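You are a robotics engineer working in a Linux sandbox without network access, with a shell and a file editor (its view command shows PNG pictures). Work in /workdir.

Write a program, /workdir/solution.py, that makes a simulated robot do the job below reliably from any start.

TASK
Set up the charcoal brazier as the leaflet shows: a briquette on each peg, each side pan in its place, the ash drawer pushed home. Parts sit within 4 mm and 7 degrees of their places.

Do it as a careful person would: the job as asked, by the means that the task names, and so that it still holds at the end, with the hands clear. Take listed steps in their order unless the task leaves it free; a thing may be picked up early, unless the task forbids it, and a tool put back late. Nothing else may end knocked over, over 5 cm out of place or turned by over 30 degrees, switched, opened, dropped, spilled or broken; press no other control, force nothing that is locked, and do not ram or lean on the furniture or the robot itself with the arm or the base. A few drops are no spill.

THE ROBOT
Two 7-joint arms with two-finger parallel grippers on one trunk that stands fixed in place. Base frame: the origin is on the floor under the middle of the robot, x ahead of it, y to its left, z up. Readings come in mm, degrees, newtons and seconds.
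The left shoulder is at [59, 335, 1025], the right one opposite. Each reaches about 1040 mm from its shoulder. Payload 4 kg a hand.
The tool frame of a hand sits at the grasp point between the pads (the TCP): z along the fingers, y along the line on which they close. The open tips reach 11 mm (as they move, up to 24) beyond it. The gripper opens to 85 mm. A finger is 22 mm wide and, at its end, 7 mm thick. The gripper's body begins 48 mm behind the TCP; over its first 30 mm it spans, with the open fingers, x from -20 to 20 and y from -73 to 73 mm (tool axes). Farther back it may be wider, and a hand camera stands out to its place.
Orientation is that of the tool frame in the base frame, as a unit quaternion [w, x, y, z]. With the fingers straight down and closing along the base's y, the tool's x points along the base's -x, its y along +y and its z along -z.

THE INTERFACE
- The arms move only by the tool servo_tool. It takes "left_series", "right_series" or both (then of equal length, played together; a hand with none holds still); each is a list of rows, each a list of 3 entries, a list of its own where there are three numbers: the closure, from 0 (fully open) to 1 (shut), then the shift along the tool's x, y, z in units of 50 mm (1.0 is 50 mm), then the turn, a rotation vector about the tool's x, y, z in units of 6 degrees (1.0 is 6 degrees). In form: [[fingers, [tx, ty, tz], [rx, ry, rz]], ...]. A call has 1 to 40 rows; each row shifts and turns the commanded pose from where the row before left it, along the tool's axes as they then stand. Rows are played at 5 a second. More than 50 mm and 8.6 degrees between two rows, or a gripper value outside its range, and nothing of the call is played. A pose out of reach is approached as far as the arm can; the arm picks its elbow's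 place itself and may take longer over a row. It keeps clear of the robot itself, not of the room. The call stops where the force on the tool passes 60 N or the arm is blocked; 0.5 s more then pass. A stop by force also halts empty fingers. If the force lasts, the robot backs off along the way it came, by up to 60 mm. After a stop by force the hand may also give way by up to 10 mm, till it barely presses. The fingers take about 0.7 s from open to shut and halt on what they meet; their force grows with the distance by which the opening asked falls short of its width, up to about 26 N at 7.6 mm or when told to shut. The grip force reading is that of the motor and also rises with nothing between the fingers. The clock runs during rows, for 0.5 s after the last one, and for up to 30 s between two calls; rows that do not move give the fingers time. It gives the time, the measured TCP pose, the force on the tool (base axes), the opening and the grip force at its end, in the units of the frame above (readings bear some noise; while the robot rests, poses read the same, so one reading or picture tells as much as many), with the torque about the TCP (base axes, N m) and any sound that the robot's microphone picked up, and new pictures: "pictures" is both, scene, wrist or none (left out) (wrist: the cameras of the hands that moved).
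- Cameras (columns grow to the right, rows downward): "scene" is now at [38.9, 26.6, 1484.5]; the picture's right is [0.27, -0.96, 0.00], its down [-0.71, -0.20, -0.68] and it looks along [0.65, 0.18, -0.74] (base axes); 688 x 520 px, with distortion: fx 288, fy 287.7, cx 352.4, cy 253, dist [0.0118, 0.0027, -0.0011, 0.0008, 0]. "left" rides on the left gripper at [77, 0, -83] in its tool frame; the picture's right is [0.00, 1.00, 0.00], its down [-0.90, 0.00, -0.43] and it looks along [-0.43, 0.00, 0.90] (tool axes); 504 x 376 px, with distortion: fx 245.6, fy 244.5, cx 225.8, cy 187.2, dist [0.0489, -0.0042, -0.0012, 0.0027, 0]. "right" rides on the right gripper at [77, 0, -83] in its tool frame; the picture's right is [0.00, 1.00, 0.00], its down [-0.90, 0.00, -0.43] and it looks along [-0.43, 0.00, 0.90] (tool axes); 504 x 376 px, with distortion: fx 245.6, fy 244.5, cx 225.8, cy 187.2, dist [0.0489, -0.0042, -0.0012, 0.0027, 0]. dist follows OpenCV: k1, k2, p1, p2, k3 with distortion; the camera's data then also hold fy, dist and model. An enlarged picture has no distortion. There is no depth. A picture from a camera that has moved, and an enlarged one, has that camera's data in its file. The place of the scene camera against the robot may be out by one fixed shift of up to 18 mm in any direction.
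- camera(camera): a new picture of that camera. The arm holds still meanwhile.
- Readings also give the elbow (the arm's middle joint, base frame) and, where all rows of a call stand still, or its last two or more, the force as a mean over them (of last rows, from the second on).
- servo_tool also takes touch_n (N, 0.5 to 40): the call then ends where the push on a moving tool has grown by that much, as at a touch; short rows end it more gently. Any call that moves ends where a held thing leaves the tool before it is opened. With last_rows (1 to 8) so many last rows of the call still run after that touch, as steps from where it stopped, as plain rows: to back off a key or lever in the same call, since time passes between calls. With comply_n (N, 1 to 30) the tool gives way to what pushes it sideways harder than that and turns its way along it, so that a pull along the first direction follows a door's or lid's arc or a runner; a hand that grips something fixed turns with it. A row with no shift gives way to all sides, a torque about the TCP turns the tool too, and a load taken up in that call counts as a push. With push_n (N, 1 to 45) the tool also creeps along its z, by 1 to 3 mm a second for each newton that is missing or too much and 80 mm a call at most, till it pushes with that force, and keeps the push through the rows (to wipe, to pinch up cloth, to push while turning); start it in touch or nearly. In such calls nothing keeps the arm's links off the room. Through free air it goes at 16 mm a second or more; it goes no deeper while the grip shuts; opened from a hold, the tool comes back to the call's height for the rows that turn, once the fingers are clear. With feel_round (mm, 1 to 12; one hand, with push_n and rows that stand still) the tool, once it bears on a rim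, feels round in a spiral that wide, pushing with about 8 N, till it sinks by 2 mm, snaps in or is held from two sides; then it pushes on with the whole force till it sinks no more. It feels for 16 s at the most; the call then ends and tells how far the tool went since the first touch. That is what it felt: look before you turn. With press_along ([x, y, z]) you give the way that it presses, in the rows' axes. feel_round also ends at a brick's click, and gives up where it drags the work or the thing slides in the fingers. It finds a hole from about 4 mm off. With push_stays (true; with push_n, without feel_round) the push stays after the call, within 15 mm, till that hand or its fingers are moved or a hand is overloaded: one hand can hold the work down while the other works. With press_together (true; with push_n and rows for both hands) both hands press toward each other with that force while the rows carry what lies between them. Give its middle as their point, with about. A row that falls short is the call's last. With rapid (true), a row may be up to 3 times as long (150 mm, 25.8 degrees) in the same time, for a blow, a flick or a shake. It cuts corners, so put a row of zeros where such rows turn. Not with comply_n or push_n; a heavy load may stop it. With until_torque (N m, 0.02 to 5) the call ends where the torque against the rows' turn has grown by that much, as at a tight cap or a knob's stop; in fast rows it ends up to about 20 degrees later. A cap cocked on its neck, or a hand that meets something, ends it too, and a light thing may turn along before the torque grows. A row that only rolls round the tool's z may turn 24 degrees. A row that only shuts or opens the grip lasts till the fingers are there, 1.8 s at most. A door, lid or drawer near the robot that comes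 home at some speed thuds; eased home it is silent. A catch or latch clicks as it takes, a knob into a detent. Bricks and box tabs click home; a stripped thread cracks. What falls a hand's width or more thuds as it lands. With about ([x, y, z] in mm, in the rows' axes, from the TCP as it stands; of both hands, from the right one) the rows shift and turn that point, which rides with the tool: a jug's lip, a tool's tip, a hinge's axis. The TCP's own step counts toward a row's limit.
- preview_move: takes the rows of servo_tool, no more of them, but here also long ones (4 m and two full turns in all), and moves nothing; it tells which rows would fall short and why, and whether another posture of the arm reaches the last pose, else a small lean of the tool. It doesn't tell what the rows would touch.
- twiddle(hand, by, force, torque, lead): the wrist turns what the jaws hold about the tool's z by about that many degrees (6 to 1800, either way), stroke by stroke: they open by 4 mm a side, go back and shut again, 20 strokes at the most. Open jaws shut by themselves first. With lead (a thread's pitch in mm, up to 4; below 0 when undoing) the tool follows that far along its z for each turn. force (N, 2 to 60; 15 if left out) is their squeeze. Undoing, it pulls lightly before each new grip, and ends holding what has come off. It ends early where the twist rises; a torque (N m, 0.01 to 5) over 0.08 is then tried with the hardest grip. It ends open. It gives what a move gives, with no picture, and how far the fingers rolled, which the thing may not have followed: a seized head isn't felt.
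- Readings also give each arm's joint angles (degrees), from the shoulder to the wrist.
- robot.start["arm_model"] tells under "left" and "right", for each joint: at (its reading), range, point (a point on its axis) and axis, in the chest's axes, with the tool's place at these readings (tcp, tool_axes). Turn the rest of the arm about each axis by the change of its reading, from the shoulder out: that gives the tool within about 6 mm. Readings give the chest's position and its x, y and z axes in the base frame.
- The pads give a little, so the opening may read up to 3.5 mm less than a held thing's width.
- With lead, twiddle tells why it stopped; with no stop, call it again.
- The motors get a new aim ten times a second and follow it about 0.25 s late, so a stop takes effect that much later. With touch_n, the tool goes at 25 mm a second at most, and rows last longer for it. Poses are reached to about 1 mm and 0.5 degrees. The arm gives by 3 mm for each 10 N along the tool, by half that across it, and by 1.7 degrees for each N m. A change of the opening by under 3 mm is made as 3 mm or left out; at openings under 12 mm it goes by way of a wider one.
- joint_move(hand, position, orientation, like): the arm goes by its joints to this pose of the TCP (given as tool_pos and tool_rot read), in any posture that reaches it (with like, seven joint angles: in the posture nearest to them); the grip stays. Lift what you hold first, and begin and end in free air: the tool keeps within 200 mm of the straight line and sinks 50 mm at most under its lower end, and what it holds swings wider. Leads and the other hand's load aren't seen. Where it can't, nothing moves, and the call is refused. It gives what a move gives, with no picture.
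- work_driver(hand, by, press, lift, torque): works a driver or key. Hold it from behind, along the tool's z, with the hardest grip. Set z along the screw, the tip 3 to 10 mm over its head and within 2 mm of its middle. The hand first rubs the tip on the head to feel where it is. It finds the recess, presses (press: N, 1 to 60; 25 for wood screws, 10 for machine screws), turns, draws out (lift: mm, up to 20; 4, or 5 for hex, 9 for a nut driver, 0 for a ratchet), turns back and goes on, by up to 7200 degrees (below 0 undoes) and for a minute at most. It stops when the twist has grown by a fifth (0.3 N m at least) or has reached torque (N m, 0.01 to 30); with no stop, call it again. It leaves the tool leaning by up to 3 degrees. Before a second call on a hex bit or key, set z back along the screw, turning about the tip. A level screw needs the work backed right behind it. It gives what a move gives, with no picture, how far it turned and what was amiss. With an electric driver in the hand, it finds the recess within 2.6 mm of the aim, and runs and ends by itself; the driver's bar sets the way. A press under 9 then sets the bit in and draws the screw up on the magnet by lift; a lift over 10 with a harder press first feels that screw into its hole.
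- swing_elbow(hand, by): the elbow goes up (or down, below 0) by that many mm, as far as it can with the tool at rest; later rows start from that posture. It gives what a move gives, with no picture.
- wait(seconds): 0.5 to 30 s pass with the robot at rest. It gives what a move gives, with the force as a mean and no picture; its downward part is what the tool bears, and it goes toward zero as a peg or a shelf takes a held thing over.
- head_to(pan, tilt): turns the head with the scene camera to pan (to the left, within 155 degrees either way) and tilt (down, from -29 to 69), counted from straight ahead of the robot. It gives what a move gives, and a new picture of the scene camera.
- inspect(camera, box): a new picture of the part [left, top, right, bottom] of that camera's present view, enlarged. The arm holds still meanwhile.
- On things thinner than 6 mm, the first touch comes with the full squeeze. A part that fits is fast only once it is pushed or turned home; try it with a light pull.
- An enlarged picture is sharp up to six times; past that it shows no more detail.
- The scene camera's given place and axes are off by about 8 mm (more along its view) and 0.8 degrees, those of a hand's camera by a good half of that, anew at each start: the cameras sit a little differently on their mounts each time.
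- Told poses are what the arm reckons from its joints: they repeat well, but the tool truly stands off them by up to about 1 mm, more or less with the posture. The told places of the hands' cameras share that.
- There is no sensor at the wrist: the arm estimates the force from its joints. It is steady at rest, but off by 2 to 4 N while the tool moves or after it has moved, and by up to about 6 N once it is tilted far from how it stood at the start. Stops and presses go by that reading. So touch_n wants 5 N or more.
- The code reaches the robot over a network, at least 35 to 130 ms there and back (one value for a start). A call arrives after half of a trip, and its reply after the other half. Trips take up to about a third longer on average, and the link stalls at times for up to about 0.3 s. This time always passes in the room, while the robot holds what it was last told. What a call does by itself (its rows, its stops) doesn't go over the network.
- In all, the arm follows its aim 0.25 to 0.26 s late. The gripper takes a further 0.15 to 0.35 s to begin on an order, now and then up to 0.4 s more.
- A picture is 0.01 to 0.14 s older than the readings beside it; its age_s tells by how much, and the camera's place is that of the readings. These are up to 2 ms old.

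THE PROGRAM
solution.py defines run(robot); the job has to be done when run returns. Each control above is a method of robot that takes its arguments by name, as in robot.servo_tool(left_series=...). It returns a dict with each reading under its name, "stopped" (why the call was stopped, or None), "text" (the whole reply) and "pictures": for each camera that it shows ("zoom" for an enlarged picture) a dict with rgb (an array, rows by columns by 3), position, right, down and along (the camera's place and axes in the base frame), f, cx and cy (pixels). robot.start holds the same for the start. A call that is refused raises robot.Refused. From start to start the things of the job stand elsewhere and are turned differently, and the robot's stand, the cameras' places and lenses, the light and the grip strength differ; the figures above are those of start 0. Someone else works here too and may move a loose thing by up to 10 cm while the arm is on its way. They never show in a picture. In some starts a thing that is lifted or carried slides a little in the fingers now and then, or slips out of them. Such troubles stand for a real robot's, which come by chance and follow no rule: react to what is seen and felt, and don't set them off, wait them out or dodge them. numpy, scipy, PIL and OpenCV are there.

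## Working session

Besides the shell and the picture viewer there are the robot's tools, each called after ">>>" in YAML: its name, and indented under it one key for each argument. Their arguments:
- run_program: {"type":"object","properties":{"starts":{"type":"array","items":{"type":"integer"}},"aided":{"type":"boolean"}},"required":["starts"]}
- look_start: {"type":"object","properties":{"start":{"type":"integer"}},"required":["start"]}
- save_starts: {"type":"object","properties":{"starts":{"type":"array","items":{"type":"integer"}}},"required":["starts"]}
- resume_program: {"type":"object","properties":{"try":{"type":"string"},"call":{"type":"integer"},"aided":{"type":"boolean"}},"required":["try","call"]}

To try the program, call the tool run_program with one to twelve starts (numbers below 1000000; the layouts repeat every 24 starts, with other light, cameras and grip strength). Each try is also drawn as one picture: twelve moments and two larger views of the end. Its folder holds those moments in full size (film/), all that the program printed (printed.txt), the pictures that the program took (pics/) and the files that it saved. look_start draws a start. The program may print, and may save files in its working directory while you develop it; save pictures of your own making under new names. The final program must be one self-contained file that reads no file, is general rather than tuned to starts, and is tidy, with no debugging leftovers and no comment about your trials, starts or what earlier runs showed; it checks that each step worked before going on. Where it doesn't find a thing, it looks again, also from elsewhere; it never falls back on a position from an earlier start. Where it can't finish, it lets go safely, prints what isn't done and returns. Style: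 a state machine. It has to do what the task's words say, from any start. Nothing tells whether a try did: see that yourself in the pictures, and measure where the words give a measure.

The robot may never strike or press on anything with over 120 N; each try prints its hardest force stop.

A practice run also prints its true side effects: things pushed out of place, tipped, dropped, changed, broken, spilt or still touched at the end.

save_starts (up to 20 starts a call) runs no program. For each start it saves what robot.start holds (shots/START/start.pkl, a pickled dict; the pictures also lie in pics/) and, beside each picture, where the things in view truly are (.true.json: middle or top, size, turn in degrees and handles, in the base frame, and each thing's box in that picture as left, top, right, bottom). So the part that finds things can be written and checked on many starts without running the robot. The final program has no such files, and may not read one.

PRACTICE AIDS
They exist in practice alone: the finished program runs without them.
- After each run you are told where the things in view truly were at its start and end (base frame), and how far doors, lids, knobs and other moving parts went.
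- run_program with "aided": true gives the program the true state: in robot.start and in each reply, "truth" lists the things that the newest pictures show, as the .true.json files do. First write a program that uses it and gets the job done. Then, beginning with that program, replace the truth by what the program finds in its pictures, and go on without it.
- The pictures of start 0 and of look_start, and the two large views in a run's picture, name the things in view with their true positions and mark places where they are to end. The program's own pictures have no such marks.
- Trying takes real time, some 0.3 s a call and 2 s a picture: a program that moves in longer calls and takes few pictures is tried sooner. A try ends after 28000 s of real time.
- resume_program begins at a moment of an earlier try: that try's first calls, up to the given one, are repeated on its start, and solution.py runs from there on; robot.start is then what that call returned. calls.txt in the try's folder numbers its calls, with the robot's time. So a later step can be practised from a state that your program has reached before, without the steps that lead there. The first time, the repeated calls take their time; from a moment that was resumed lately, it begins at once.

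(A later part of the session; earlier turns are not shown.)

```bash
cd /workdir && cat src/1_geometry.py src/2_parts.py
```

```text
"""Set up the charcoal brazier as its leaflet shows.

The leaflet's order is: fire grate, six briquettes, kimchi and corn pans, chilli and garlic pans,
grill plate, ash drawer. Each part is found with the hand cameras by fitting its shape to the
pictures, carried to its seat (by way of the table where one grip cannot do it) and checked there.

Lengths are in mm and angles in degrees. A pose is a 4 x 4 matrix, in the base frame unless said
otherwise; most helpers also take stacks of poses.
"""
from collections import namedtuple
from functools import lru_cache
from itertools import product

import cv2
import numpy as np
from numpy.linalg import inv, norm
from scipy.spatial.transform import Rotation


# ------------------------------------------------------------------------------------------ poses

def unit(v):
    return v / np.maximum(norm(v, axis=-1, keepdims=True), 1e-9)


def dot(a, b):
    return (a * b).sum(-1)


def pose(shift=(0, 0, 0), turn=(0, 0, 0)):
    """The pose of a shift and a rotation vector."""
    shift, turn = np.broadcast_arrays(np.asarray(shift, float), np.asarray(turn, float))
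    T = np.zeros(shift.shape[:-1] + (4, 4))
    rotation = Rotation.from_rotvec(np.radians(turn.reshape(-1, 3)))
    T[..., :3, :3] = rotation.as_matrix().reshape(T[..., :3, :3].shape)
    T[..., :3, 3] = shift
    T[..., 3, 3] = 1
    return T


X, Y, Z = np.eye(3)
FINGERS_DOWN = pose(turn=180 * X)


def spin(angle):
    return pose(turn=np.multiply.outer(angle, Z))


def raised(T, height):
    return pose(np.multiply.outer(height, Z)) @ T


def backed(tool, distance):
    """The tool drawn back along its fingers."""
    return tool @ pose(np.multiply.outer(distance, -Z))


def apply(T, points):
    return points @ np.swapaxes(T[..., :3, :3], -1, -2) + (T[:3, 3] if T.ndim == 2 else T[..., None, :3, 3])


def rotvec(T):
    return Rotation.from_matrix(T[..., :3, :3]).as_rotvec(degrees=True)


def between(A, B):
    """Shift and rotation vector that lead from A to B, in A's axes."""
    step = inv(A) @ B
    return np.r_[step[:3, 3], rotvec(step)]


def angle_of(a, b):
    return np.degrees(np.arccos(np.clip(dot(unit(a), unit(b)), -1, 1)))


def bearing(v):
    return np.degrees(np.arctan2(v[..., 1], v[..., 0]))


def swing(a, b):
    """The rotation vector of the shortest turn from direction a to direction b."""
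    return unit(np.cross(a, b)) * angle_of(a, b)


def arc(radius, z=0.0, start=0, end=360, count=12):
    a = np.radians(np.linspace(start, end, count, endpoint=end - start < 360))
    return np.c_[radius * np.cos(a), radius * np.sin(a), np.full(count, z)]


def lattice(*axes):
    return np.array(list(product(*axes)), float)


# ------------------------------------------------------------------------------------------- hand

OPEN = 85.0
LENS = np.array([77.0, 0.0, -83.0])
LENS_AXIS = unit(np.array([-0.43, 0.0, 0.90]))


def fingertip(gap):
    """How far the tips reach beyond the TCP at this opening."""
    return np.sqrt(57.5 ** 2 - (gap / 2 - 5.7) ** 2) - 33


@lru_cache(maxsize=None)
def hand_balls(gap):
    """The hand as balls (x, y, z, radius) in the tool frame."""
    pad, tip = gap / 2, fingertip(gap)
    joints = np.array([[pad + 7.5, tip - 44.5], [pad + 25.5, tip - 51], [62, -63 - gap * 0.28], [13, -77]])
    finger = [lattice((-11, 0, 11), (pad, pad + 7), [tip], [0]),
              lattice((-7.5, 0, 7.5), [pad + 3.5], tip - np.arange(3.5, 18, 4.5), [3.7]),
              lattice((-5, 5), [pad + 6], tip - np.arange(22, 42, 6), [6.3])]
    for a, b, sides, count in ((0, 1, (-6, 6), 3), (1, 2, (-3, 3), 5), (0, 3, (-12, 0, 12), 6)):
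        finger += [lattice(sides, [y], [z], [8.5]) for y, z in np.linspace(joints[a], joints[b], count)]
    finger = np.vstack(finger)
    body = [lattice([0], (-22, 0, 22), [-84], [24]), lattice([0], [0], (-115, -140, -170), [41]),
            lattice([0], [0], (-205, -240, -275, -310), [50]), lattice([58], (-28, 0, 28), [-168], [27]),
            [[79, 0, -104, 26], [-38, 0, -106, 30]]]
    return np.vstack([finger, finger * [1, -1, 1, 1]] + body)


def grip_at(point, heading, tilt, width, past):
    """The tool with its pads on a point and its tips `past` beyond it.

    The camera stands toward the heading, and the fingers lean that way by the tilt.
    """
    return pose(point) @ spin(heading) @ pose(turn=-tilt * Y) @ FINGERS_DOWN @ pose((past - fingertip(width)) * Z)


# ----------------------------------------------------------------------------------------- solids

def polygon_distance(corners, points):
    """Signed distance of plane points from a polygon."""
    side = np.roll(corners, -1, 0) - corners
    x, y = points[:, :1] - corners[:, 0], points[:, 1:] - corners[:, 1]
    t = np.clip((x * side[:, 0] + y * side[:, 1]) / dot(side, side), 0, 1)
    distance = np.hypot(x - t * side[:, 0], y - t * side[:, 1]).min(1)
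    crossing = ((y < 0) != (y < side[:, 1])) & ((x * side[:, 1] < y * side[:, 0]) == (side[:, 1] > 0))
    return np.where(crossing.sum(1) % 2, -distance, distance)


def intersected(a, b):
    return np.where((a > 0) & (b > 0), np.hypot(a, b), np.maximum(a, b))


class Turned:
    """A profile of (radius, z) corners swept round z, by `half` degrees either way from x."""

    def __init__(self, profile, steps, at=np.eye(4), half=180):
        self.profile, self.at, self.half = np.array(profile, float), at, half
        m, rings = len(profile), steps + (half < 180)
        self.vertices = apply(at, np.stack([arc(r, z, -half, half, rings) for r, z in profile], 1).reshape(-1, 3))
        self.faces = [[i * m + j, (i + 1) % rings * m + j, (i + 1) % rings * m + (j + 1) % m, i * m + (j + 1) % m]
                      for i in range(steps) for j in range(m)]
        if half < 180:
            self.faces += [list(range(m)), list(range(rings * m - 1, steps * m - 1, -1))]

    def distance(self, points):
        p = apply(inv(self.at), points)
        r = np.hypot(p[:, 0], p[:, 1])
        distance = polygon_distance(self.profile, np.c_[r, p[:, 2]])
        if self.half < 180:
            return intersected(distance, r * np.sin(np.radians(np.minimum(abs(bearing(p)) - self.half, 90))))
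        return distance


class Extruded:
    """A convex outline drawn up from one height to another."""

    def __init__(self, outline, low, high, at=np.eye(4)):
        self.outline, self.low, self.high, self.at = np.array(outline, float), low, high, at
        n = len(outline)
        self.vertices = apply(at, np.array([[x, y, z] for z in (low, high) for x, y in outline], float))
        self.faces = [[i, (i + 1) % n, n + (i + 1) % n, n + i] for i in range(n)]
        self.faces += [list(range(n - 1, -1, -1)), list(range(n, 2 * n))]

    def distance(self, points):
        p = apply(inv(self.at), points)
        return intersected(polygon_distance(self.outline, p[:, :2]),
                           np.maximum(self.low - p[:, 2], p[:, 2] - self.high))


def block(x0, x1, y0, y1, z0, z1, at=np.eye(4)):
    return Extruded([(x0, y0), (x1, y0), (x1, y1), (x0, y1)], z0, z1, at)


class Shape:
    """A rigid thing: its solids, the edges that a camera can see, and the ways to grip it.

    `lines` are marks on its surface, as (from, to, surface normal). `period` is the turn about z
    after which it looks the same. `grips` are (tool pose, width between the pads, cost).
    """

    SPREAD = 12  # the jaws open this much wider than what they take

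    def __init__(self, solids, spacing, period=360, lines=(), grips=()):
        self.solids, self.period = solids, period
        self.vertices = np.vstack([solid.vertices for solid in solids])
        self.centre = (self.vertices.min(0) + self.vertices.max(0)) / 2
        self.radius = norm(self.vertices - self.centre, axis=1).max()
        self.triangles = np.array([solid.vertices[[face[0], face[i], face[i + 1]]] for solid in solids
                                   for face in solid.faces for i in range(1, len(face) - 1)])
        edges = [edge for solid in solids for edge in self.edges(solid)]
        edges += [(a, b, normal, normal, True) for a, b, normal in lines]
        samples = [np.r_[a + t * (b - a), unit(b - a), left, right, sharp] for a, b, left, right, sharp in edges
                   for count in [max(1, round(norm(b - a) / spacing))] for t in (np.arange(count) + 0.5) / count]
        self.points, self.tangents, self.left, self.right, sharp = np.split(np.array(samples), [3, 6, 9, 12], 1)
        self.sharp = sharp[:, 0] > 0
        sparse = np.unique(np.floor(self.points / 14), axis=0, return_index=True)[1]
        self.skin = np.c_[self.points[sparse], np.zeros(len(sparse))]
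        self.grips = Grips(*map(np.array, zip(*[grip for grip in grips if self.admits(*grip[:2])]))) if grips else None

    @staticmethod
    def edges(solid):
        """A solid's edges as (from, to, normals of the two faces, whether it is a crease)."""
        normals = {}
        for face in solid.faces:
            corners = solid.vertices[face]
            normal = unit(np.cross(corners, np.roll(corners, -1, 0)).sum(0).round(6))
            for pair in zip(face, face[1:] + face[:1]):
                normals.setdefault(tuple(sorted(pair)), []).append(normal)
        for pair, (left, right) in normals.items():
            a, b = solid.vertices[list(pair)]
            if norm(b - a) > 0.5 and min(norm(left), norm(right)) > 0.5 and left @ right < 0.9999:
                yield a, b, left, right, left @ right < 0.8

    def distance(self, points, within):
        """Distance of points (in the shape's frame) from it; infinite where it is well over `within`."""
        distance = np.full(len(points), np.inf)
        for solid in self.solids:
            outside = np.maximum(solid.vertices.min(0) - points, points - solid.vertices.max(0)).max(1)
            near = np.flatnonzero(outside < within)
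            if len(near):
                distance[near] = np.minimum(distance[near], solid.distance(points[near]))
        return distance

    def admits(self, tool, width):
        """Whether the open hand gets to this grip without touching the shape."""
        balls = hand_balls(round(width + self.SPREAD))
        points = apply(backed(tool, [0, 12, 24]), balls[:, :3]).reshape(-1, 3)
        radii = np.tile(balls[:, 3], 3)
        return (self.distance(points, radii + 3) - radii).min() > 1.5


Grips = namedtuple("Grips", "tools widths costs")


# ------------------------------------------------------------------------------------------ parts

def lean_cost(tilt):
    """Upright fingers are best, and a camera over the hand is better than one under it."""
    return (tilt / 45) ** 2 * (1 if tilt > 0 else 1.6)


def brazier_shape():
    """The ash drawer's slot opens toward -x."""
    trough = Turned([(82, 78), (131.4, 78), (131.4, 105.8), (127.7, 105.8), (127.7, 84), (82, 84)], 72)
    bowl = Turned([(42, 50), (82, 50), (82, 108), (76, 108), (76, 64), (64.5, 64), (61, 60), (61, 56), (42, 56)], 60)
    dividers = [block(82, 127.7, -1, 1, 84, 97, spin(angle)) for angle in (45, 135, 225, 315)]
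    housing = [block(-116, 75, -60, 60, 4, 12), block(-116, 75, -60, -45, 12, 50), block(-116, 75, 45, 60, 12, 50),
               block(-116, -60, -45, 45, 44, 50)]
    return Shape([trough, bowl] + dividers + housing, 4)


def grate_shape():
    disc = Turned([(0, 0), (58.5, 0), (59.9, 1.5), (59.9, 8), (0, 8)], 60)
    post = Turned([(0, 8), (6.9, 8), (6.9, 42.8), (5.7, 44), (0, 44)], 20)
    pegs = [Turned([(0, 8), (3.6, 8), (3.6, 16), (1.7, 20), (0, 20)], 12, pose(foot)) for foot in arc(41, count=6)]
    ribs = [(*apply(spin(angle), lattice((22, 52), [side], [8.3])), Z)
            for angle in range(30, 360, 60) for side in (-1.5, 1.5)]
    grips = [(grip_at((0, 0, 32), heading, tilt, 14, 11), 14, lean_cost(tilt))
             for heading in range(0, 360, 15) for tilt in (0, 10, 20, 30, 40, 50, 60)]
    return Shape([disc, post] + pegs, 2.5, 60, ribs, grips)


def plate_shape():
    dome = [(81, 10), (52, 19.5), (27, 24.8), (10, 26.5)]
    body = Turned([(0, 0), (72, 0), (72, 6), (81, 6)] + dome + [(0, 26.5)], 60)
    knob = Turned([(0, 26.5), (9.8, 26.5), (9.8, 47.2), (8, 49), (0, 49)], 20)
    slots = [(*apply(spin(angle), np.array([[a, side, za], [b, side, zb]])), Z) for angle in range(0, 360, 15)
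             for side in (-0.9, 0.9) for a, za, b, zb in ((28, 25, 52, 20), (52, 20, 70, 14.2))]
    grips = [(grip_at((0, 0, 39 + tilt / 25), heading, tilt, 20, 9), 20, lean_cost(tilt))
             for heading in range(0, 360, 15) for tilt in (0, 15, 30, 42, 54, 62, 69, 75)]
    return Shape([body, knob], 4, 15, slots, grips)


def briquette_shape():
    """Upright, with flats toward +x and -x.

    Grips aside of the middle let the fingers in between two neighbours; low ones stand a lying briquette up.
    """
    bore = [(a, b, normal) for z, normal in ((36, Z), (0, -Z)) for rim in [arc(5.3, z, count=18)]
            for a, b in zip(rim, np.roll(rim, 1, 0))]
    flats, corners = range(30, 360, 60), range(0, 360, 60)
    grips = [(spin(heading) @ grip_at((aside, 0, 25 - abs(tilt) / 20), 0, tilt, 32, 9), 32,
              lean_cost(tilt) + abs(aside) / 12) for heading in flats for aside in (-9, 0, 9)
             for tilt in (-40, -30, -20, -10, 0, 6, 12, 20, 30, 40, 50, 60, 68)]
    grips += [(grip_at((0, 0, 20), heading, tilt, width, 5), width, lean_cost(tilt) + width / 5 - 4.5)
              for headings, width in ((flats, 32), (corners, 37)) for heading in headings for tilt in range(-70, 71, 10)]
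    return Shape([Extruded(arc(18.4, 0, 30, 390, 6)[:, :2], 0, 36)], 2, 60, bore, grips)


PAN_CENTRE = pose(-93.4 * X)


def pan_shape():
    """A quarter ring that bulges toward +x; the pads take its two curved walls."""
    body = Turned([(87.3, 0), (122.3, 0), (125.2, 6), (124.4, 34), (85.2, 34), (84.4, 6)], 36, PAN_CENTRE, 43)
    grips = [(PAN_CENTRE @ spin(along) @ grip_at((104.8, 0, 42 - depth - 8), heading, tilt, 42, 0), 42,
              lean_cost(tilt) * 1.5 + (along / 35) ** 2 + cost)
             for along in (-32, -24, -12, 0, 12, 24, 32) for heading in (90, 270)
             for tilt in (-30, -20, -10, 0, 10, 20, 28, 36, 45, 55) for depth, cost in ((15, 0), (11, 0.6))]
    return Shape([body], 3, grips=grips)


def drawer_shape():
    """The handle is toward -x. It is taken by the handle, or pinched by a wall."""
    wall = [(-64, -42), (96.5, -42), (97, -40), (-64, -40)]
    corner = [(96.5, -42), (104, -37.5), (102, -36.5), (97, -40)]
    outlines = [wall, corner] + [[(x, -y) for x, y in reversed(outline)] for outline in (wall, corner)]
    solids = [Extruded(outline, 0, 28) for outline in outlines]
    solids += [block(102, 104, -37.5, 37.5, 0, 28), block(-65, 103, -41, 41, 1, 2), block(-68, -64, -48, 48, 0, 35),
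               block(-104, -68, -7.5, 7.5, 8.5, 27.5)]
    tilts = (-50, -40, -30, -20, -10, 0, 8, 15, 20, 25, 30, 35, 42, 50, 60)
    holds = [((-87, 0, 19), 0, 16, 0), ((-95, 0, 19), 0, 16, 0.5), ((103, 0, 20), 90, 2, 2)]
    holds += [((x, y, 20), 0, 2, 1) for x in (-46, -30, -12, 10) for y in (-41, 41)]
    holds += [((-66, y, 27), 90, 6, 2) for y in (-25, 25)]
    grips = [(grip_at(point, heading + side, tilt, width, 10 - abs(tilt) / 15), width, lean_cost(tilt) / 2 + cost)
             for point, heading, width, cost in holds for side in (0, 180) for tilt in tilts]
    return Shape(solids, 4, grips=grips)


def leaflet_shape():
    """A stand that leans back toward +x from the foot of its face."""
    return Shape([Extruded([(0, 0), (190, 0), (97, 265)], -210, 210, pose(turn=90 * X))], 10)


def drawer_pushes():
    """Tool poses, in the drawer's frame, with an edge of the shut fingertips at the handle's end."""
    pushes = [(pose((-104, 0, 18), roll * X) @ grip_at((0, 0, 0), side, tilt * sign, 0, 0) @ pose(-11 * sign * X), 0,
               (roll / 60) ** 2 + ((tilt - 35) / 40) ** 2)
              for roll in (-70, -60, -50, -35, -20, 0, 20, 35, 50, 60, 70) for tilt in (0, 5, 10, 15, 20, 30, 40, 50)
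              for side, sign in ((0, 1), (180, -1))]
    pushes += [(grip_at((-111, 0, 17), side * heading, tilt, 0, 6), 0, 0.5 + (tilt / 70) ** 2)
               for side in (1, -1) for heading in (75, 90) for tilt in (30, 45, 55, 65, 72)]
    return Grips(*map(np.array, zip(*pushes)))


BRAZIER, GRATE, PLATE, BRIQUETTE = brazier_shape(), grate_shape(), plate_shape(), briquette_shape()
PAN, DRAWER, LEAFLET, PUSHES = pan_shape(), drawer_shape(), leaflet_shape(), drawer_pushes()
END_OVER_END = pose(36 * Z, 180 * X)  # a briquette is the same either way up

# Seats in the brazier's frame, but a briquette's in the grate's.
GRATE_SEAT = pose(56 * Z)
PEG_SEATS = spin(np.arange(0, 360, 60)) @ pose((41, 0, 8), 30 * Z)
PAN_SEATS = {food: spin(angle) @ pose(84 * Z) @ inv(PAN_CENTRE)
             for food, angle in (("kimchi", 0), ("corn", -90), ("chilli", 180), ("garlic", 90))}
PLATE_SEAT = pose(102 * Z)
DRAWER_SEAT = pose((-52, 0, 12))
DRAWER_FRONT = np.array([-88.0, 0, 20])  # amid what shows of the drawer when it is home
DRAWER_TRAVEL = 168
DRAWER_HELD = 132  # no farther out than this, the slot holds the drawer up
BOARD = 8  # thickness of the boards that the parts may lie on


class Thing:
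    """Something on the table; its pose is None while it is not known."""

    def __init__(self, name, shape, seat=None, colour=None):
        self.name, self.shape, self.seat, self.colour = name, shape, seat, colour
        self.pose = None
        self.seated = False
        self.setbacks = 0

    @property
    def centre(self):
        return apply(self.pose, self.shape.centre)

    @property
    def foot(self):
        return apply(self.pose, self.shape.vertices)[:, 2].min()


def clearance(balls, poses, things, floor):
    """How far balls, given in the frame of each of the poses, keep from the things and the floor."""
    points = apply(poses, balls[:, :3])
    radii = np.broadcast_to(balls[:, 3], points.shape[:-1]).ravel()
    flat = points.reshape(-1, 3)
    distance = flat[:, 2] - floor
    for thing in things:
        offset = flat - thing.centre
        near = np.flatnonzero(np.einsum("ij,ij->i", offset, offset) < (thing.shape.radius + radii + 25) ** 2)
        if len(near):
            local = apply(inv(thing.pose), flat[near])
            distance[near] = np.minimum(distance[near], thing.shape.distance(local, radii[near] + 25))
    return (distance - radii).reshape(points.shape[:-1]).min(-1)
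```

```bash
cd /workdir && cat src/3_vision.py
```

```text
# ----------------------------------------------------------------------------------------- vision

# Colours are ranges of log brightness, log red/green and log green/blue, counted from the table's wood.
COLOURS = {
    "wood": ((-0.6, 0.3), (-0.06, 0.08), (-0.1, 0.1)),
    "board": ((-0.2, 0.6), (-0.36, -0.22), (-0.55, -0.33)),
    "white": ((0.2, 1.2), (-0.4, -0.18), (-0.55, -0.22)),
    "steel": ((-0.7, 1.0), (-0.42, -0.18), (-0.65, -0.35)),
    "dark": ((-3.0, -0.45), (-0.42, -0.12), (-0.65, -0.3)),
    "charcoal": ((-3.0, -0.45), (-0.45, -0.28), (-0.7, -0.48)),
    "rust": ((-1.8, 0.3), (0.1, 0.7), (-0.1, 0.7)),
    "brass": ((-1.0, 0.4), (-0.2, 0.12), (0.22, 1.2)),
    "yellow": ((-0.3, 0.6), (-0.32, -0.08), (0.12, 1.3)),
    "red": ((-0.9, 0.2), (0.33, 1.2), (-0.2, 0.7)),
    "green": ((-1.2, 0.1), (-1.2, -0.5), (0.1, 1.2)),
}
COLOUR_SLACK = np.array([0.15, 0.06, 0.08], np.float32)
FAINT = 0.035  # the log contrast per pixel of an edge that is just visible

# Seen from above, a shape has its colour at the core points, not at those around, and edges at its rim's height.
Look = namedtuple("Look", "core around rim")
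LOOKS = {
    BRAZIER: Look(np.vstack([arc(r, 106, count=24) for r in (95, 120)]),
                  np.vstack([arc(r, 106, count=24) for r in (70, 150)]), 106),
    GRATE: Look(np.vstack([arc(r, 8, count=r // 3) for r in (15, 35, 52)]), arc(72, 8, count=24), 8),
    PLATE: Look(np.vstack([arc(r, 10, count=r // 3) for r in (25, 50, 72)]), arc(95, 10, count=24), 10),
    BRIQUETTE: Look(np.vstack([arc(r, 20, count=r) for r in (4, 11)]), arc(30, 20, count=18), 36),
    PAN: Look(apply(PAN_CENTRE, np.vstack([arc(r, 34, -39, 39, 14) for r in (93, 105, 117)])),
              apply(PAN_CENTRE, np.vstack([arc(r, 34, -50, 50, 14) for r in (75, 135)]
                                          + [arc(r, 34, -50, 50, 2) for r in (90, 100, 110, 120)])), 34),
    DRAWER: Look(lattice(range(-50, 100, 20), (-30, 0, 30), [28]), lattice((-110, 125), (-30, 30), [28]), 28),
    LEAFLET: Look(lattice((15, 60), range(-190, 191, 38), [0]), lattice((-15, -50), range(-190, 191, 38), [0]), 0),
}


def signs_of(shape, colour):
    """What to look for in overhead maps: (layer, weight, points[, edge directions])."""
    core, around, height = LOOKS[shape]
    rim = shape.sharp & (abs(shape.points[:, 2] - height) < 2.5) & (abs(shape.tangents[:, 2]) < 0.1)
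    share = {DRAWER: 0.25, BRIQUETTE: 1, LEAFLET: 1}.get(shape, 0.7)
    signs = [(colour, share, core), (colour, -share * (0 if shape is DRAWER else 0.8), around)]
    if shape is DRAWER:
        signs += [("dark", 0.2, lattice((-95, -86, -77), (-3, 3), [28]))]
    if shape is LEAFLET:
        signs = [(name, weight / 2, points) for name, weight, points in signs]
        signs += [(colour, 0.5, lattice((45, 65), range(-190, 191, 38), [150]))]
    return signs + [("edges", 1.5 * (1 - share), shape.points[rim], shape.tangents[rim])] * (share < 1)


def blurred(image, sigma):
    return cv2.GaussianBlur(image, (0, 0), sigma)


def edge_field(image):
    """For each pixel a vector at twice the angle of its edge's normal, of length 1 at a clear edge."""
    gx, gy = (cv2.Sobel(image, cv2.CV_32F, *order, scale=1 / 8) for order in ((1, 0), (0, 1)))
    xx, yy = dot(gx, gx), dot(gy, gy)
    return np.dstack([xx - yy, 2 * dot(gx, gy)]) / (xx + yy + FAINT ** 2)[..., None]


def edge_code(tangents):
    """What the edge field reads on a clear edge that runs along these plane directions."""
    x, y = np.moveaxis(unit(tangents), -1, 0)
    return np.stack([y * y - x * x, -2 * x * y], -1)


def hidden(eye, points, triangles):
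    """Which points lie behind one of the triangles, seen from the eye."""
    a, b, c = np.moveaxis(triangles - eye, 1, 0)
    volume = dot(a, np.cross(b, c))
    a, b, c, volume = (values[volume < -1e-6] for values in (a, b, c, volume))
    u, v, w = (unit(points - eye) @ np.cross(p, q).T for p, q in ((a, b), (b, c), (c, a)))
    distance = norm(points - eye, axis=1, keepdims=True) - 0.8
    return ((u < 0) & (v < 0) & (w < 0) & (volume > (u + v + w) * distance)).any(1)


class Camera:
    """How a camera truly sits against its told pose, and how it renders the table's wood."""

    def __init__(self, name):
        self.name = name
        self.mount, self.doubt = np.eye(4), 12
        self.wood = np.array([4.6, 0.46, 0.65], np.float32)

    def balance(self, views):
        tones = np.vstack([view.tones[::3, ::3].reshape(-1, 3) for view in views])
        for width in (1.5, 1, 0.7, 0.5):
            near = (abs(tones - self.wood) < width * np.array([0.4, 0.08, 0.1])).all(1)
            if near.sum() > 100:
                self.wood = np.median(tones[near], 0)


class View:
    """A picture, freed of distortion, with the camera that took it."""

    def __init__(self, picture, camera, tool=None, gap=OPEN):
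        self.camera = camera
        self.told = pose(picture["position"])
        self.told[:3, :3] = Rotation.from_matrix(np.c_[picture["right"], picture["down"], picture["along"]]).as_matrix()
        self.lens = np.array([[picture["f"], 0, picture["cx"]], [0, picture.get("fy", picture["f"]), picture["cy"]], Z])
        self.size = picture["rgb"].shape[1::-1]
        source = cv2.initUndistortRectifyMap(self.lens, np.array(picture.get("dist", np.zeros(5)), float), None,
                                             self.lens, self.size, cv2.CV_32FC1)
        self.rgb = rgb = cv2.remap(blurred(picture["rgb"].astype(np.float32), 0.6), *source, cv2.INTER_LINEAR)
        self.image = np.log(rgb + 10)
        red, green, blue = cv2.split(np.log(rgb + 4))
        self.tones = np.dstack([(red + green + blue) / 3, red - green, green - blue])
        self.clear = cv2.remap(np.ones(rgb.shape[:2], np.float32), *source, cv2.INTER_LINEAR).astype(np.uint8)
        self.clear = cv2.erode(self.clear, np.ones((5, 5)), borderValue=0)
        if tool is not None:
            balls = hand_balls(round(gap))
            for centre, radius in zip(apply(inv(self.pose) @ tool, balls[:, :3]), balls[:, 3] + camera.doubt):
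                if centre[2] > radius + 10:
                    middle = tuple(int(value) for value in self.pixels(centre).round())
                    cv2.circle(self.clear, middle, int(self.lens[0, 0] * radius / centre[2]), 0, -1)
        self.layers = {}

    @property
    def pose(self):
        return self.told @ self.camera.mount

    def pixels(self, points):
        """Where points in the camera's frame lie in the picture."""
        return points[..., :2] / np.maximum(points[..., 2:], 1) * self.lens.diagonal()[:2] + self.lens[:2, 2]

    def read(self, layer, pixels):
        """A layer's values at the pixels, and whether these are in clear view."""
        u, v = np.moveaxis(np.clip(pixels + 0.5, 0, np.subtract(self.size, 1)).astype(int), -1, 0)
        return layer[v, u], self.clear[v, u]

    def colour(self, name):
        """How well each pixel has this colour, from 0 to 1."""
        if name not in self.layers:
            low, high = np.transpose(COLOURS[name]).astype(np.float32) + self.camera.wood
            excess = np.maximum(np.maximum(low - self.tones, self.tones - high), 0) / COLOUR_SLACK
            self.layers[name] = np.exp(-dot(excess, excess))
        return self.layers[name]

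    def edges(self, sigma):
        if sigma not in self.layers:
            self.layers[sigma] = blurred(edge_field(self.image) * self.clear[..., None], sigma)
        return self.layers[sigma]

    def outline(self, shape, poses, samples):
        """Pixels and picture directions of a shape's edge samples, and which of them the shape shows."""
        local = inv(self.pose) @ poses
        points = apply(local, shape.points[samples])
        tangents = shape.tangents[samples] @ np.swapaxes(local[..., :3, :3], -1, -2)
        along = tangents[..., :2] - tangents[..., 2:] * points[..., :2] / np.maximum(points[..., 2:], 1)
        sight = inv(local)[..., None, :3, 3] - shape.points[samples]
        left, right = dot(sight, shape.left[samples]) > 0, dot(sight, shape.right[samples]) > 0
        return self.pixels(points), along, (left != right) | (left & shape.sharp[samples])

    def unhidden(self, shape, at, things, samples):
        """Those of a shape's samples that neither it nor one of the things covers."""
        eye, centre = self.pose[:3, 3], apply(at, shape.centre)
        points = apply(at, shape.points[samples])
        free = ~(hidden(eye, points, apply(at, shape.triangles)) & self.outline(shape, at, samples)[2])
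        for thing in things:
            share = np.clip((thing.centre - eye) @ (centre - eye) / norm(centre - eye) ** 2, 0, 1)
            if norm(eye + share * (centre - eye) - thing.centre) < thing.shape.radius + shape.radius:
                free &= ~hidden(eye, points, apply(thing.pose, thing.shape.triangles))
        return samples[free]

    def match(self, shape, at, things, reach):
        """The picture's edges next to a shape's visible samples: samples, pixels, normals and strengths."""
        pixels, _, shown = self.outline(shape, at, slice(None))
        samples = np.flatnonzero(shown & (self.read(self.clear, pixels)[1] > 0))
        samples = self.unhidden(shape, at, things, samples[::len(samples) // 700 + 1])
        if not len(samples):
            return samples, np.zeros((0, 2)), np.zeros((0, 2)), np.zeros(0)
        pixels, along, _ = self.outline(shape, at, samples)
        along = unit(along)
        normals = along @ [[0, 1], [-1, 0]]
        steps = np.arange(-reach - 1, reach + 1.1, 0.5)
        lines = [pixels[:, None] + side * along[:, None] + steps[:, None] * normals[:, None] for side in (-1.5, 0, 1.5)]
        profile = sum(cv2.remap(self.rgb, line.astype(np.float32), None, cv2.INTER_LINEAR,
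                                borderMode=cv2.BORDER_REPLICATE) for line in lines) / 3
        slope = norm(profile[:, 2:] - profile[:, :-2], axis=2)
        before, here, after, steps = slope[:, :-2], slope[:, 1:-1], slope[:, 2:], steps[2:-2]
        contrast = (here >= before) * (here > after) * here / (profile[:, 2:-2].mean(2) + 10)
        best = (np.minimum(contrast, 0.25) ** 0.7 * np.exp(-1.4 * (steps / reach) ** 2)).argmax(1)
        before, here, after, contrast = (values[np.arange(len(best)), best] for values in (before, here, after, contrast))
        offsets = steps[best] + (contrast > 0) * 0.25 * (before - after) / np.minimum(before - 2 * here + after, -1e-6)
        strengths = contrast ** 2 / (contrast ** 2 + FAINT ** 2)
        return samples, pixels + offsets[:, None] * normals, normals, strengths


# A fit's quality is the share of its edges that the pictures bear out; `seen` is the share in view.
Fit = namedtuple("Fit", "pose quality seen")
CONVINCING = 0.48  # the least quality that is believed


def adjust(shape, views, place, spread, things=(), reaches=(4, 2.5, 2, 1.5)):
    """Parameters, each within about its spread of zero, that put a shape's edges on those of the pictures.

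    `place(x, view)` is the shape's pose for the parameters x, as that view's camera has to see it.
    """
    x, nudges = np.zeros(len(spread)), np.vstack([np.zeros(len(spread)), np.eye(len(spread)) * 0.01])
    for reach in reaches:
        matches = [view.match(shape, place(x, view), things, reach) for view in views]
        strengths = np.concatenate([match[3] for match in matches])
        weights = strengths * 120 / max(len(strengths) / len(views), 60)
        for _ in range(3):
            misses = np.concatenate([
                dot(view.pixels(apply(inv(view.pose) @ place(x + nudges, view), shape.points[samples])) - found, normals)
                for view, (samples, found, normals, _) in zip(views, matches)], 1)
            slopes = (misses[1:] - misses[0]) / 0.01
            pull = slopes * weights / (1 + (misses[0] / max(reach / 5, 0.4)) ** 2) / len(spread) * 6 / 4
            x = x - np.linalg.solve(pull @ slopes.T + np.diag(spread ** -2.0), pull @ misses[0] + x / spread ** 2)
    close = (strengths / (1 + (misses[0] / 0.8) ** 4)).sum() / (len(strengths) + 8)
    found, possible = sum(agreement(shape, place(x, view), view, match[0], 0.6) for view, match in zip(views, matches))
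    quality = np.sqrt(close * max(found, 0) / (possible + 8))
    shown = sum(view.outline(shape, place(x, view), slice(None))[2].sum() for view in views)
    return x, quality, len(strengths) / min(shown, 700 * len(views))


def moved(start, pivot, x):
    """A pose shifted by x[:3] and turned by x[3:], both about and along the pivot's axes."""
    return pivot @ pose(x[..., :3], x[..., 3:6]) @ inv(pivot) @ start


def fit(shape, start, views, spread, things=(), pivot=None, reaches=(4, 2.5, 2, 1.5)):
    pivot = pose(apply(start, shape.centre)) if pivot is None else pivot
    x, quality, seen = adjust(shape, views, lambda x, _: moved(start, pivot, x), np.array(spread, float), things, reaches)
    return Fit(moved(start, pivot, x), quality, seen)


def agreement(shape, poses, view, samples, sigma):
    """How much of the shape's edges the view shows at each of the poses, and how much it could show."""
    pixels, along, shown = view.outline(shape, poses, samples)
    field, clear = view.read(view.edges(sigma), pixels)
    weights = np.minimum(norm(along, axis=-1), 1) * shown * clear
    return np.array([(dot(field, edge_code(along)) * weights).sum(-1), weights.sum(-1)])


def hunt(shape, starts, views, spread, things=(), pivot=None, colour=None, caution=0):
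    """The pose, within about the spread of one of the starts, that agrees best with the views.

    With caution, a pose has to agree the better the farther it is from the first start.
    """
    random = np.random.default_rng(0)
    pivot = pose(apply(starts[0], shape.centre)) if pivot is None else pivot
    some = random.permutation(len(shape.points))[:900]
    if shape is BRIQUETTE:
        samples = [some[:220]] * len(views)
    else:
        samples = [view.unhidden(shape, starts[0], things, some[view.outline(shape, starts[0], some)[2]])[:220]
                   for view in views]
    poses = starts
    for sigma, scale in ((2.5, 1), (2.5, 0.5), (1.5, 0.3), (1.5, 0.2), (0.8, 0.12), (0.8, 0.07)):
        count = 900 if scale == 1 else 300
        steps = random.normal(size=(count, 6)) * spread * scale
        poses = np.concatenate([poses, moved(poses[np.arange(count) % len(poses)], pivot, steps)])
        found, possible = sum(agreement(shape, poses, view, chosen, sigma) for view, chosen in zip(views, samples))
        scores = found / (possible + 0.15 * possible.max() + 1)
        if colour:
            cores = apply(poses, LOOKS[shape].core)
            values, clear = np.concatenate([view.read(view.colour(colour), view.pixels(apply(inv(view.pose), cores)))
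                                            for view in views], -1)
            scores += 0.3 * (values * clear).sum(-1) / (clear.sum(-1) + 1)
        if caution:
            steps = inv(pivot) @ poses @ inv(starts[0]) @ pivot
            scores -= caution * norm(np.c_[steps[:, :3, 3], rotvec(steps)] / spread, axis=1) ** 2
        poses = poses[np.argsort(-scores)[:int(40 * scale) + 3]]
    return poses[0]


def track(shape, start, views, spread, things, pivot=None):
    """The fit of a shape that is likely to be at the start, or within about the spread of it."""
    spread = np.array(spread, float)
    near = hunt(shape, start[None], views, spread, things, pivot, caution=0.01)
    return fit(shape, near, views, spread / 2, things, pivot, reaches=(2.5, 2, 1.5))


class Overhead:
    """Level maps of a square, in colours and edges, merged from several views."""

    def __init__(self, views, centre, half, cell):
        self.views, self.cell, self.count = views, cell, 2 * round(half / cell)
        self.corner = np.asarray(centre[:2]) - self.count * cell / 2
        self.maps = {}

    def points(self, height):
        steps = np.arange(self.count, dtype=np.float32) * self.cell
        return np.dstack(np.broadcast_arrays(steps + self.corner[0], steps[:, None] + self.corner[1], height))

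    def warp(self, view, layer, height):
        plane = np.c_[np.eye(4)[:, :2] * self.cell, np.r_[self.corner, height, 1]]
        return cv2.warpPerspective(layer, view.lens @ inv(view.pose)[:3] @ plane, (self.count, self.count),
                                   flags=cv2.INTER_LINEAR | cv2.WARP_INVERSE_MAP)

    def weight(self, view, height):
        """Near and steep views count most."""
        sight = self.points(height) - view.pose[:3, 3]
        ahead = sight @ view.pose[:3, 2] > 0
        clear = self.warp(view, view.clear.astype(np.float32), height)
        return (ahead * clear * (1000 * sight[..., 2] / dot(sight, sight)) ** 4).astype(np.float32)[..., None]

    def layer(self, name, height):
        """The map of a colour or of the edges at a height; zero where no view shows it."""
        if (name, height) not in self.maps:
            if height not in self.maps:
                weights = [self.weight(view, height) for view in self.views]
                self.maps[height] = weights / (sum(weights) + 1e-3)
            if name == "edges":
                layers = [edge_field(self.warp(view, view.image, height)) for view in self.views]
            else:
                layers = [self.warp(view, view.colour(name), height)[..., None] for view in self.views]
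            merged = blurred(sum(w * layer for w, layer in zip(self.maps[height], layers)), 1)
            self.maps[name, height] = np.atleast_3d(merged)
        return self.maps[name, height]

    def peaks(self, signs, turns, level):
        """Level poses at which the signs are borne out, with their scores, the best first."""
        best, best_turn = np.full((self.count, self.count), -1.0), np.zeros((self.count, self.count))
        for turn in turns:
            score = 0
            for name, weight, points, *tangents in signs:
                cells = (apply(spin(turn), points)[:, :2] / self.cell).round().astype(int)
                size = abs(cells).max()
                values = edge_code(apply(spin(turn), tangents[0])[:, :2]) if tangents else np.ones((len(points), 1))
                kernel = np.zeros((2 * size + 1, 2 * size + 1, values.shape[1]), np.float32)
                np.add.at(kernel, (cells[:, 1] + size, cells[:, 0] + size), values * weight / len(points))
                layer = self.layer(name, round(level + points[0, 2]))
                score = score + sum(cv2.filter2D(layer[..., k], -1, kernel[..., k], borderType=cv2.BORDER_CONSTANT)
                                    for k in range(values.shape[1]))
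            best_turn[score > best] = turn
            best = np.maximum(best, score)
        size = 2 * round(12 / self.cell) + 1
        top = (best == cv2.dilate(best, np.ones((size, size)))) & (best > 0.3)
        order = np.argsort(-best[top])
        return list(zip(best[top][order], pose(self.points(level)[top][order]) @ spin(best_turn[top][order])))


def clearest(views, point, count):
    """The views that show a point from nearest, with nothing of the hand in the way."""
    def merit(view):
        local = apply(inv(view.pose), point + arc(25, count=6))
        return view.read(view.clear, view.pixels(local))[1].mean() ** 2 * (local[0, 2] > 0) / norm(local[0])
    return [view for view in sorted(views, key=merit, reverse=True)[:count] if merit(view) > 0]


def tilt_of(T):
    return angle_of(T[..., :3, 2], Z)


def levelled(T, about):
    """The pose turned upright about one of its points."""
    return moved(T, pose(apply(T, about)), np.r_[0, 0, 0, swing(T[:3, 2], Z)])


def stances(shape, guess):
    """Sets of poses to begin a hunt from: at the guess, leaning there, and for a briquette also lying."""
    centre = apply(guess, shape.centre)
    turns = spin(np.arange(0, shape.period, 4) if shape.period < 360 else [0])
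    if shape in (BRAZIER, LEAFLET):
        return [guess[None]]
    leans = pose(turn=np.vstack([arc(8, count=6), arc(16, count=10), arc(27, count=14)]))
    leaning = (pose(centre) @ leans @ pose(-centre) @ levelled(guess, shape.centre))[:, None] @ turns[::2]
    leaning = leaning.reshape(-1, 4, 4)
    feet = [apply(T, shape.skin[:, :3])[..., 2].min(-1) for T in (guess, leaning)]
    sets = [guess @ turns, raised(leaning, feet[0] - feet[1])]
    if shape is BRIQUETTE:
        lying = (spin(np.arange(0, 180, 10)) @ pose(turn=90 * Y))[:, None] @ spin(np.array([0, 20, 40]))
        sets.append(pose(centre) @ lying.reshape(-1, 4, 4) @ pose(-shape.centre))
    return sets


def pin_down(thing, guess, views, things, slack=4):
    """The fit of a thing that stands within about `slack` of the guess, level or leaning."""
    shape = thing.shape
    lean = 1 if shape in (BRAZIER, LEAFLET) else 4
    spread = np.array([slack, slack, lean, lean, lean, min(slack, 8) * 100 / max(shape.radius, 100)])
    guesses = [guess] + [hunt(shape, starts, views, spread, things, colour=thing.colour) for starts in stances(shape, guess)]
    fits = [fit(shape, start, views, spread, things) for start in guesses]
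    best = fits[np.argmax([found.quality + 0.02 * (found is fits[0]) for found in fits])]
    if tilt_of(best.pose) > 12:
        return best
    level = fit(shape, levelled(best.pose, shape.centre), views, (2, 2, lean, 0.01, 0.01, 3), things, reaches=(3, 2, 1.5))
    return level if lean == 1 or level.quality > best.quality - 0.02 else best


def facing(views, brazier):
    """The brazier's pose, turned so that its dividers and its slot are where the views show them."""
    points = BRAZIER.points
    dividers = np.flatnonzero((points[:, 2] > 96) & (abs(dot(BRAZIER.tangents, unit(points * [1, 1, 0]))) > 0.9))
    turned = brazier @ spin(np.arange(90))
    turned = turned[sum(agreement(BRAZIER, turned, view, dividers, 1)[0] for view in views).argmax()]
    mouth = np.flatnonzero((points[:, 2] < 51) & (points[:, 0] < -85))
    return max(turned @ spin(np.arange(0, 360, 90)), key=lambda T: sum(
        agreement(BRAZIER, T, view, view.unhidden(BRAZIER, T, (), mouth), 1)[0] for view in views))


def calibrate(views, brazier, spread):
    """Find how the views' cameras sit, and return the fit of the brazier that they all show."""
    cameras = list(dict.fromkeys(view.camera for view in views))

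    def mounts(x, camera):
        part = x[..., 6 * cameras.index(camera) + 6:]
        return camera.mount @ pose(part[..., :3], part[..., 3:6])

    def place(x, view):
        return view.pose @ inv(view.told @ mounts(x, view.camera)) @ moved(brazier, brazier, x)

    spreads = np.array([10, 10, spread, 0.01, 0.01, 3] + [6, 6, 9, 0.6, 0.6, 0.6] * len(cameras))
    x, quality, seen = adjust(BRAZIER, views, place, spreads, reaches=(12, 9, 6, 4, 3, 2, 2, 1.5))
    if quality > CONVINCING:
        for camera in cameras:
            camera.mount, camera.doubt = mounts(x, camera), 3
    return Fit(moved(brazier, brazier, x), quality, seen)


class Ground:
    """Where the table top is bare wood or bare board, as gathered from all views."""

    HALF, CELL = 800, 5

    def __init__(self, centre):
        self.centre, self.table = centre[:2], centre[2]
        self.votes = 0

    def note(self, views):
        self.grid = Overhead(views, self.centre, self.HALF, self.CELL)
        self.votes += np.dstack([self.grid.layer("wood", self.table), self.grid.layer("board", self.table + BOARD)])

    def top(self):
        """Cells inside the table's edge: the hull of the wood that hangs together with that next to the brazier."""
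        wood = cv2.morphologyEx((self.votes[..., 0] > 0.6).astype(np.uint8), cv2.MORPH_OPEN, np.ones((3, 3)))
        labels = cv2.connectedComponents(wood | (self.votes[..., 1] > 0.6))[1]
        near = norm(self.grid.points(0)[..., :2] - self.centre, axis=-1) < 220
        wood &= np.isin(labels, labels[near & (wood > 0)])
        top = np.zeros_like(wood)
        if wood.any():
            cv2.fillConvexPoly(top, cv2.convexHull(cv2.findNonZero(wood)), 1)
        return cv2.erode(top, np.ones((5, 5)))

    def at(self, layer, points):
        u, v = np.moveaxis(np.clip((points[..., :2] - self.grid.corner) / self.CELL + 0.5, 0, len(layer) - 1), -1, 0)
        return layer[v.astype(int), u.astype(int)]

    def spots(self, shape, others):
        """Poses in which a shape stands on one level, clear of the others and of the table's edge."""
        inner, spots = cv2.erode(self.top(), np.ones((3, 3))), []
        sole = shape.skin[shape.skin[:, 2] < 15, :3]
        for kind, height in enumerate((self.table, self.table + BOARD)):
            bare = (self.votes[..., kind] > 0.5) & (self.votes[..., kind] > 3 * self.votes[..., 1 - kind])
            bare = cv2.erode(cv2.morphologyEx(bare * inner, cv2.MORPH_CLOSE, np.ones((3, 3))), np.ones((5, 5)))
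            places = self.grid.points(height)[::5, ::5][bare[::5, ::5] > 0]
            poses = (pose(places)[:, None] @ spin(np.arange(0, shape.period, 15))).reshape(-1, 4, 4)
            spots.append(poses[self.at(bare, apply(poses, sole)).all(1)])
        spots = np.random.default_rng(0).permutation(np.concatenate(spots))[:2500]
        return spots[clearance(shape.skin, spots, others, -np.inf) > 20] if len(spots) else spots
```

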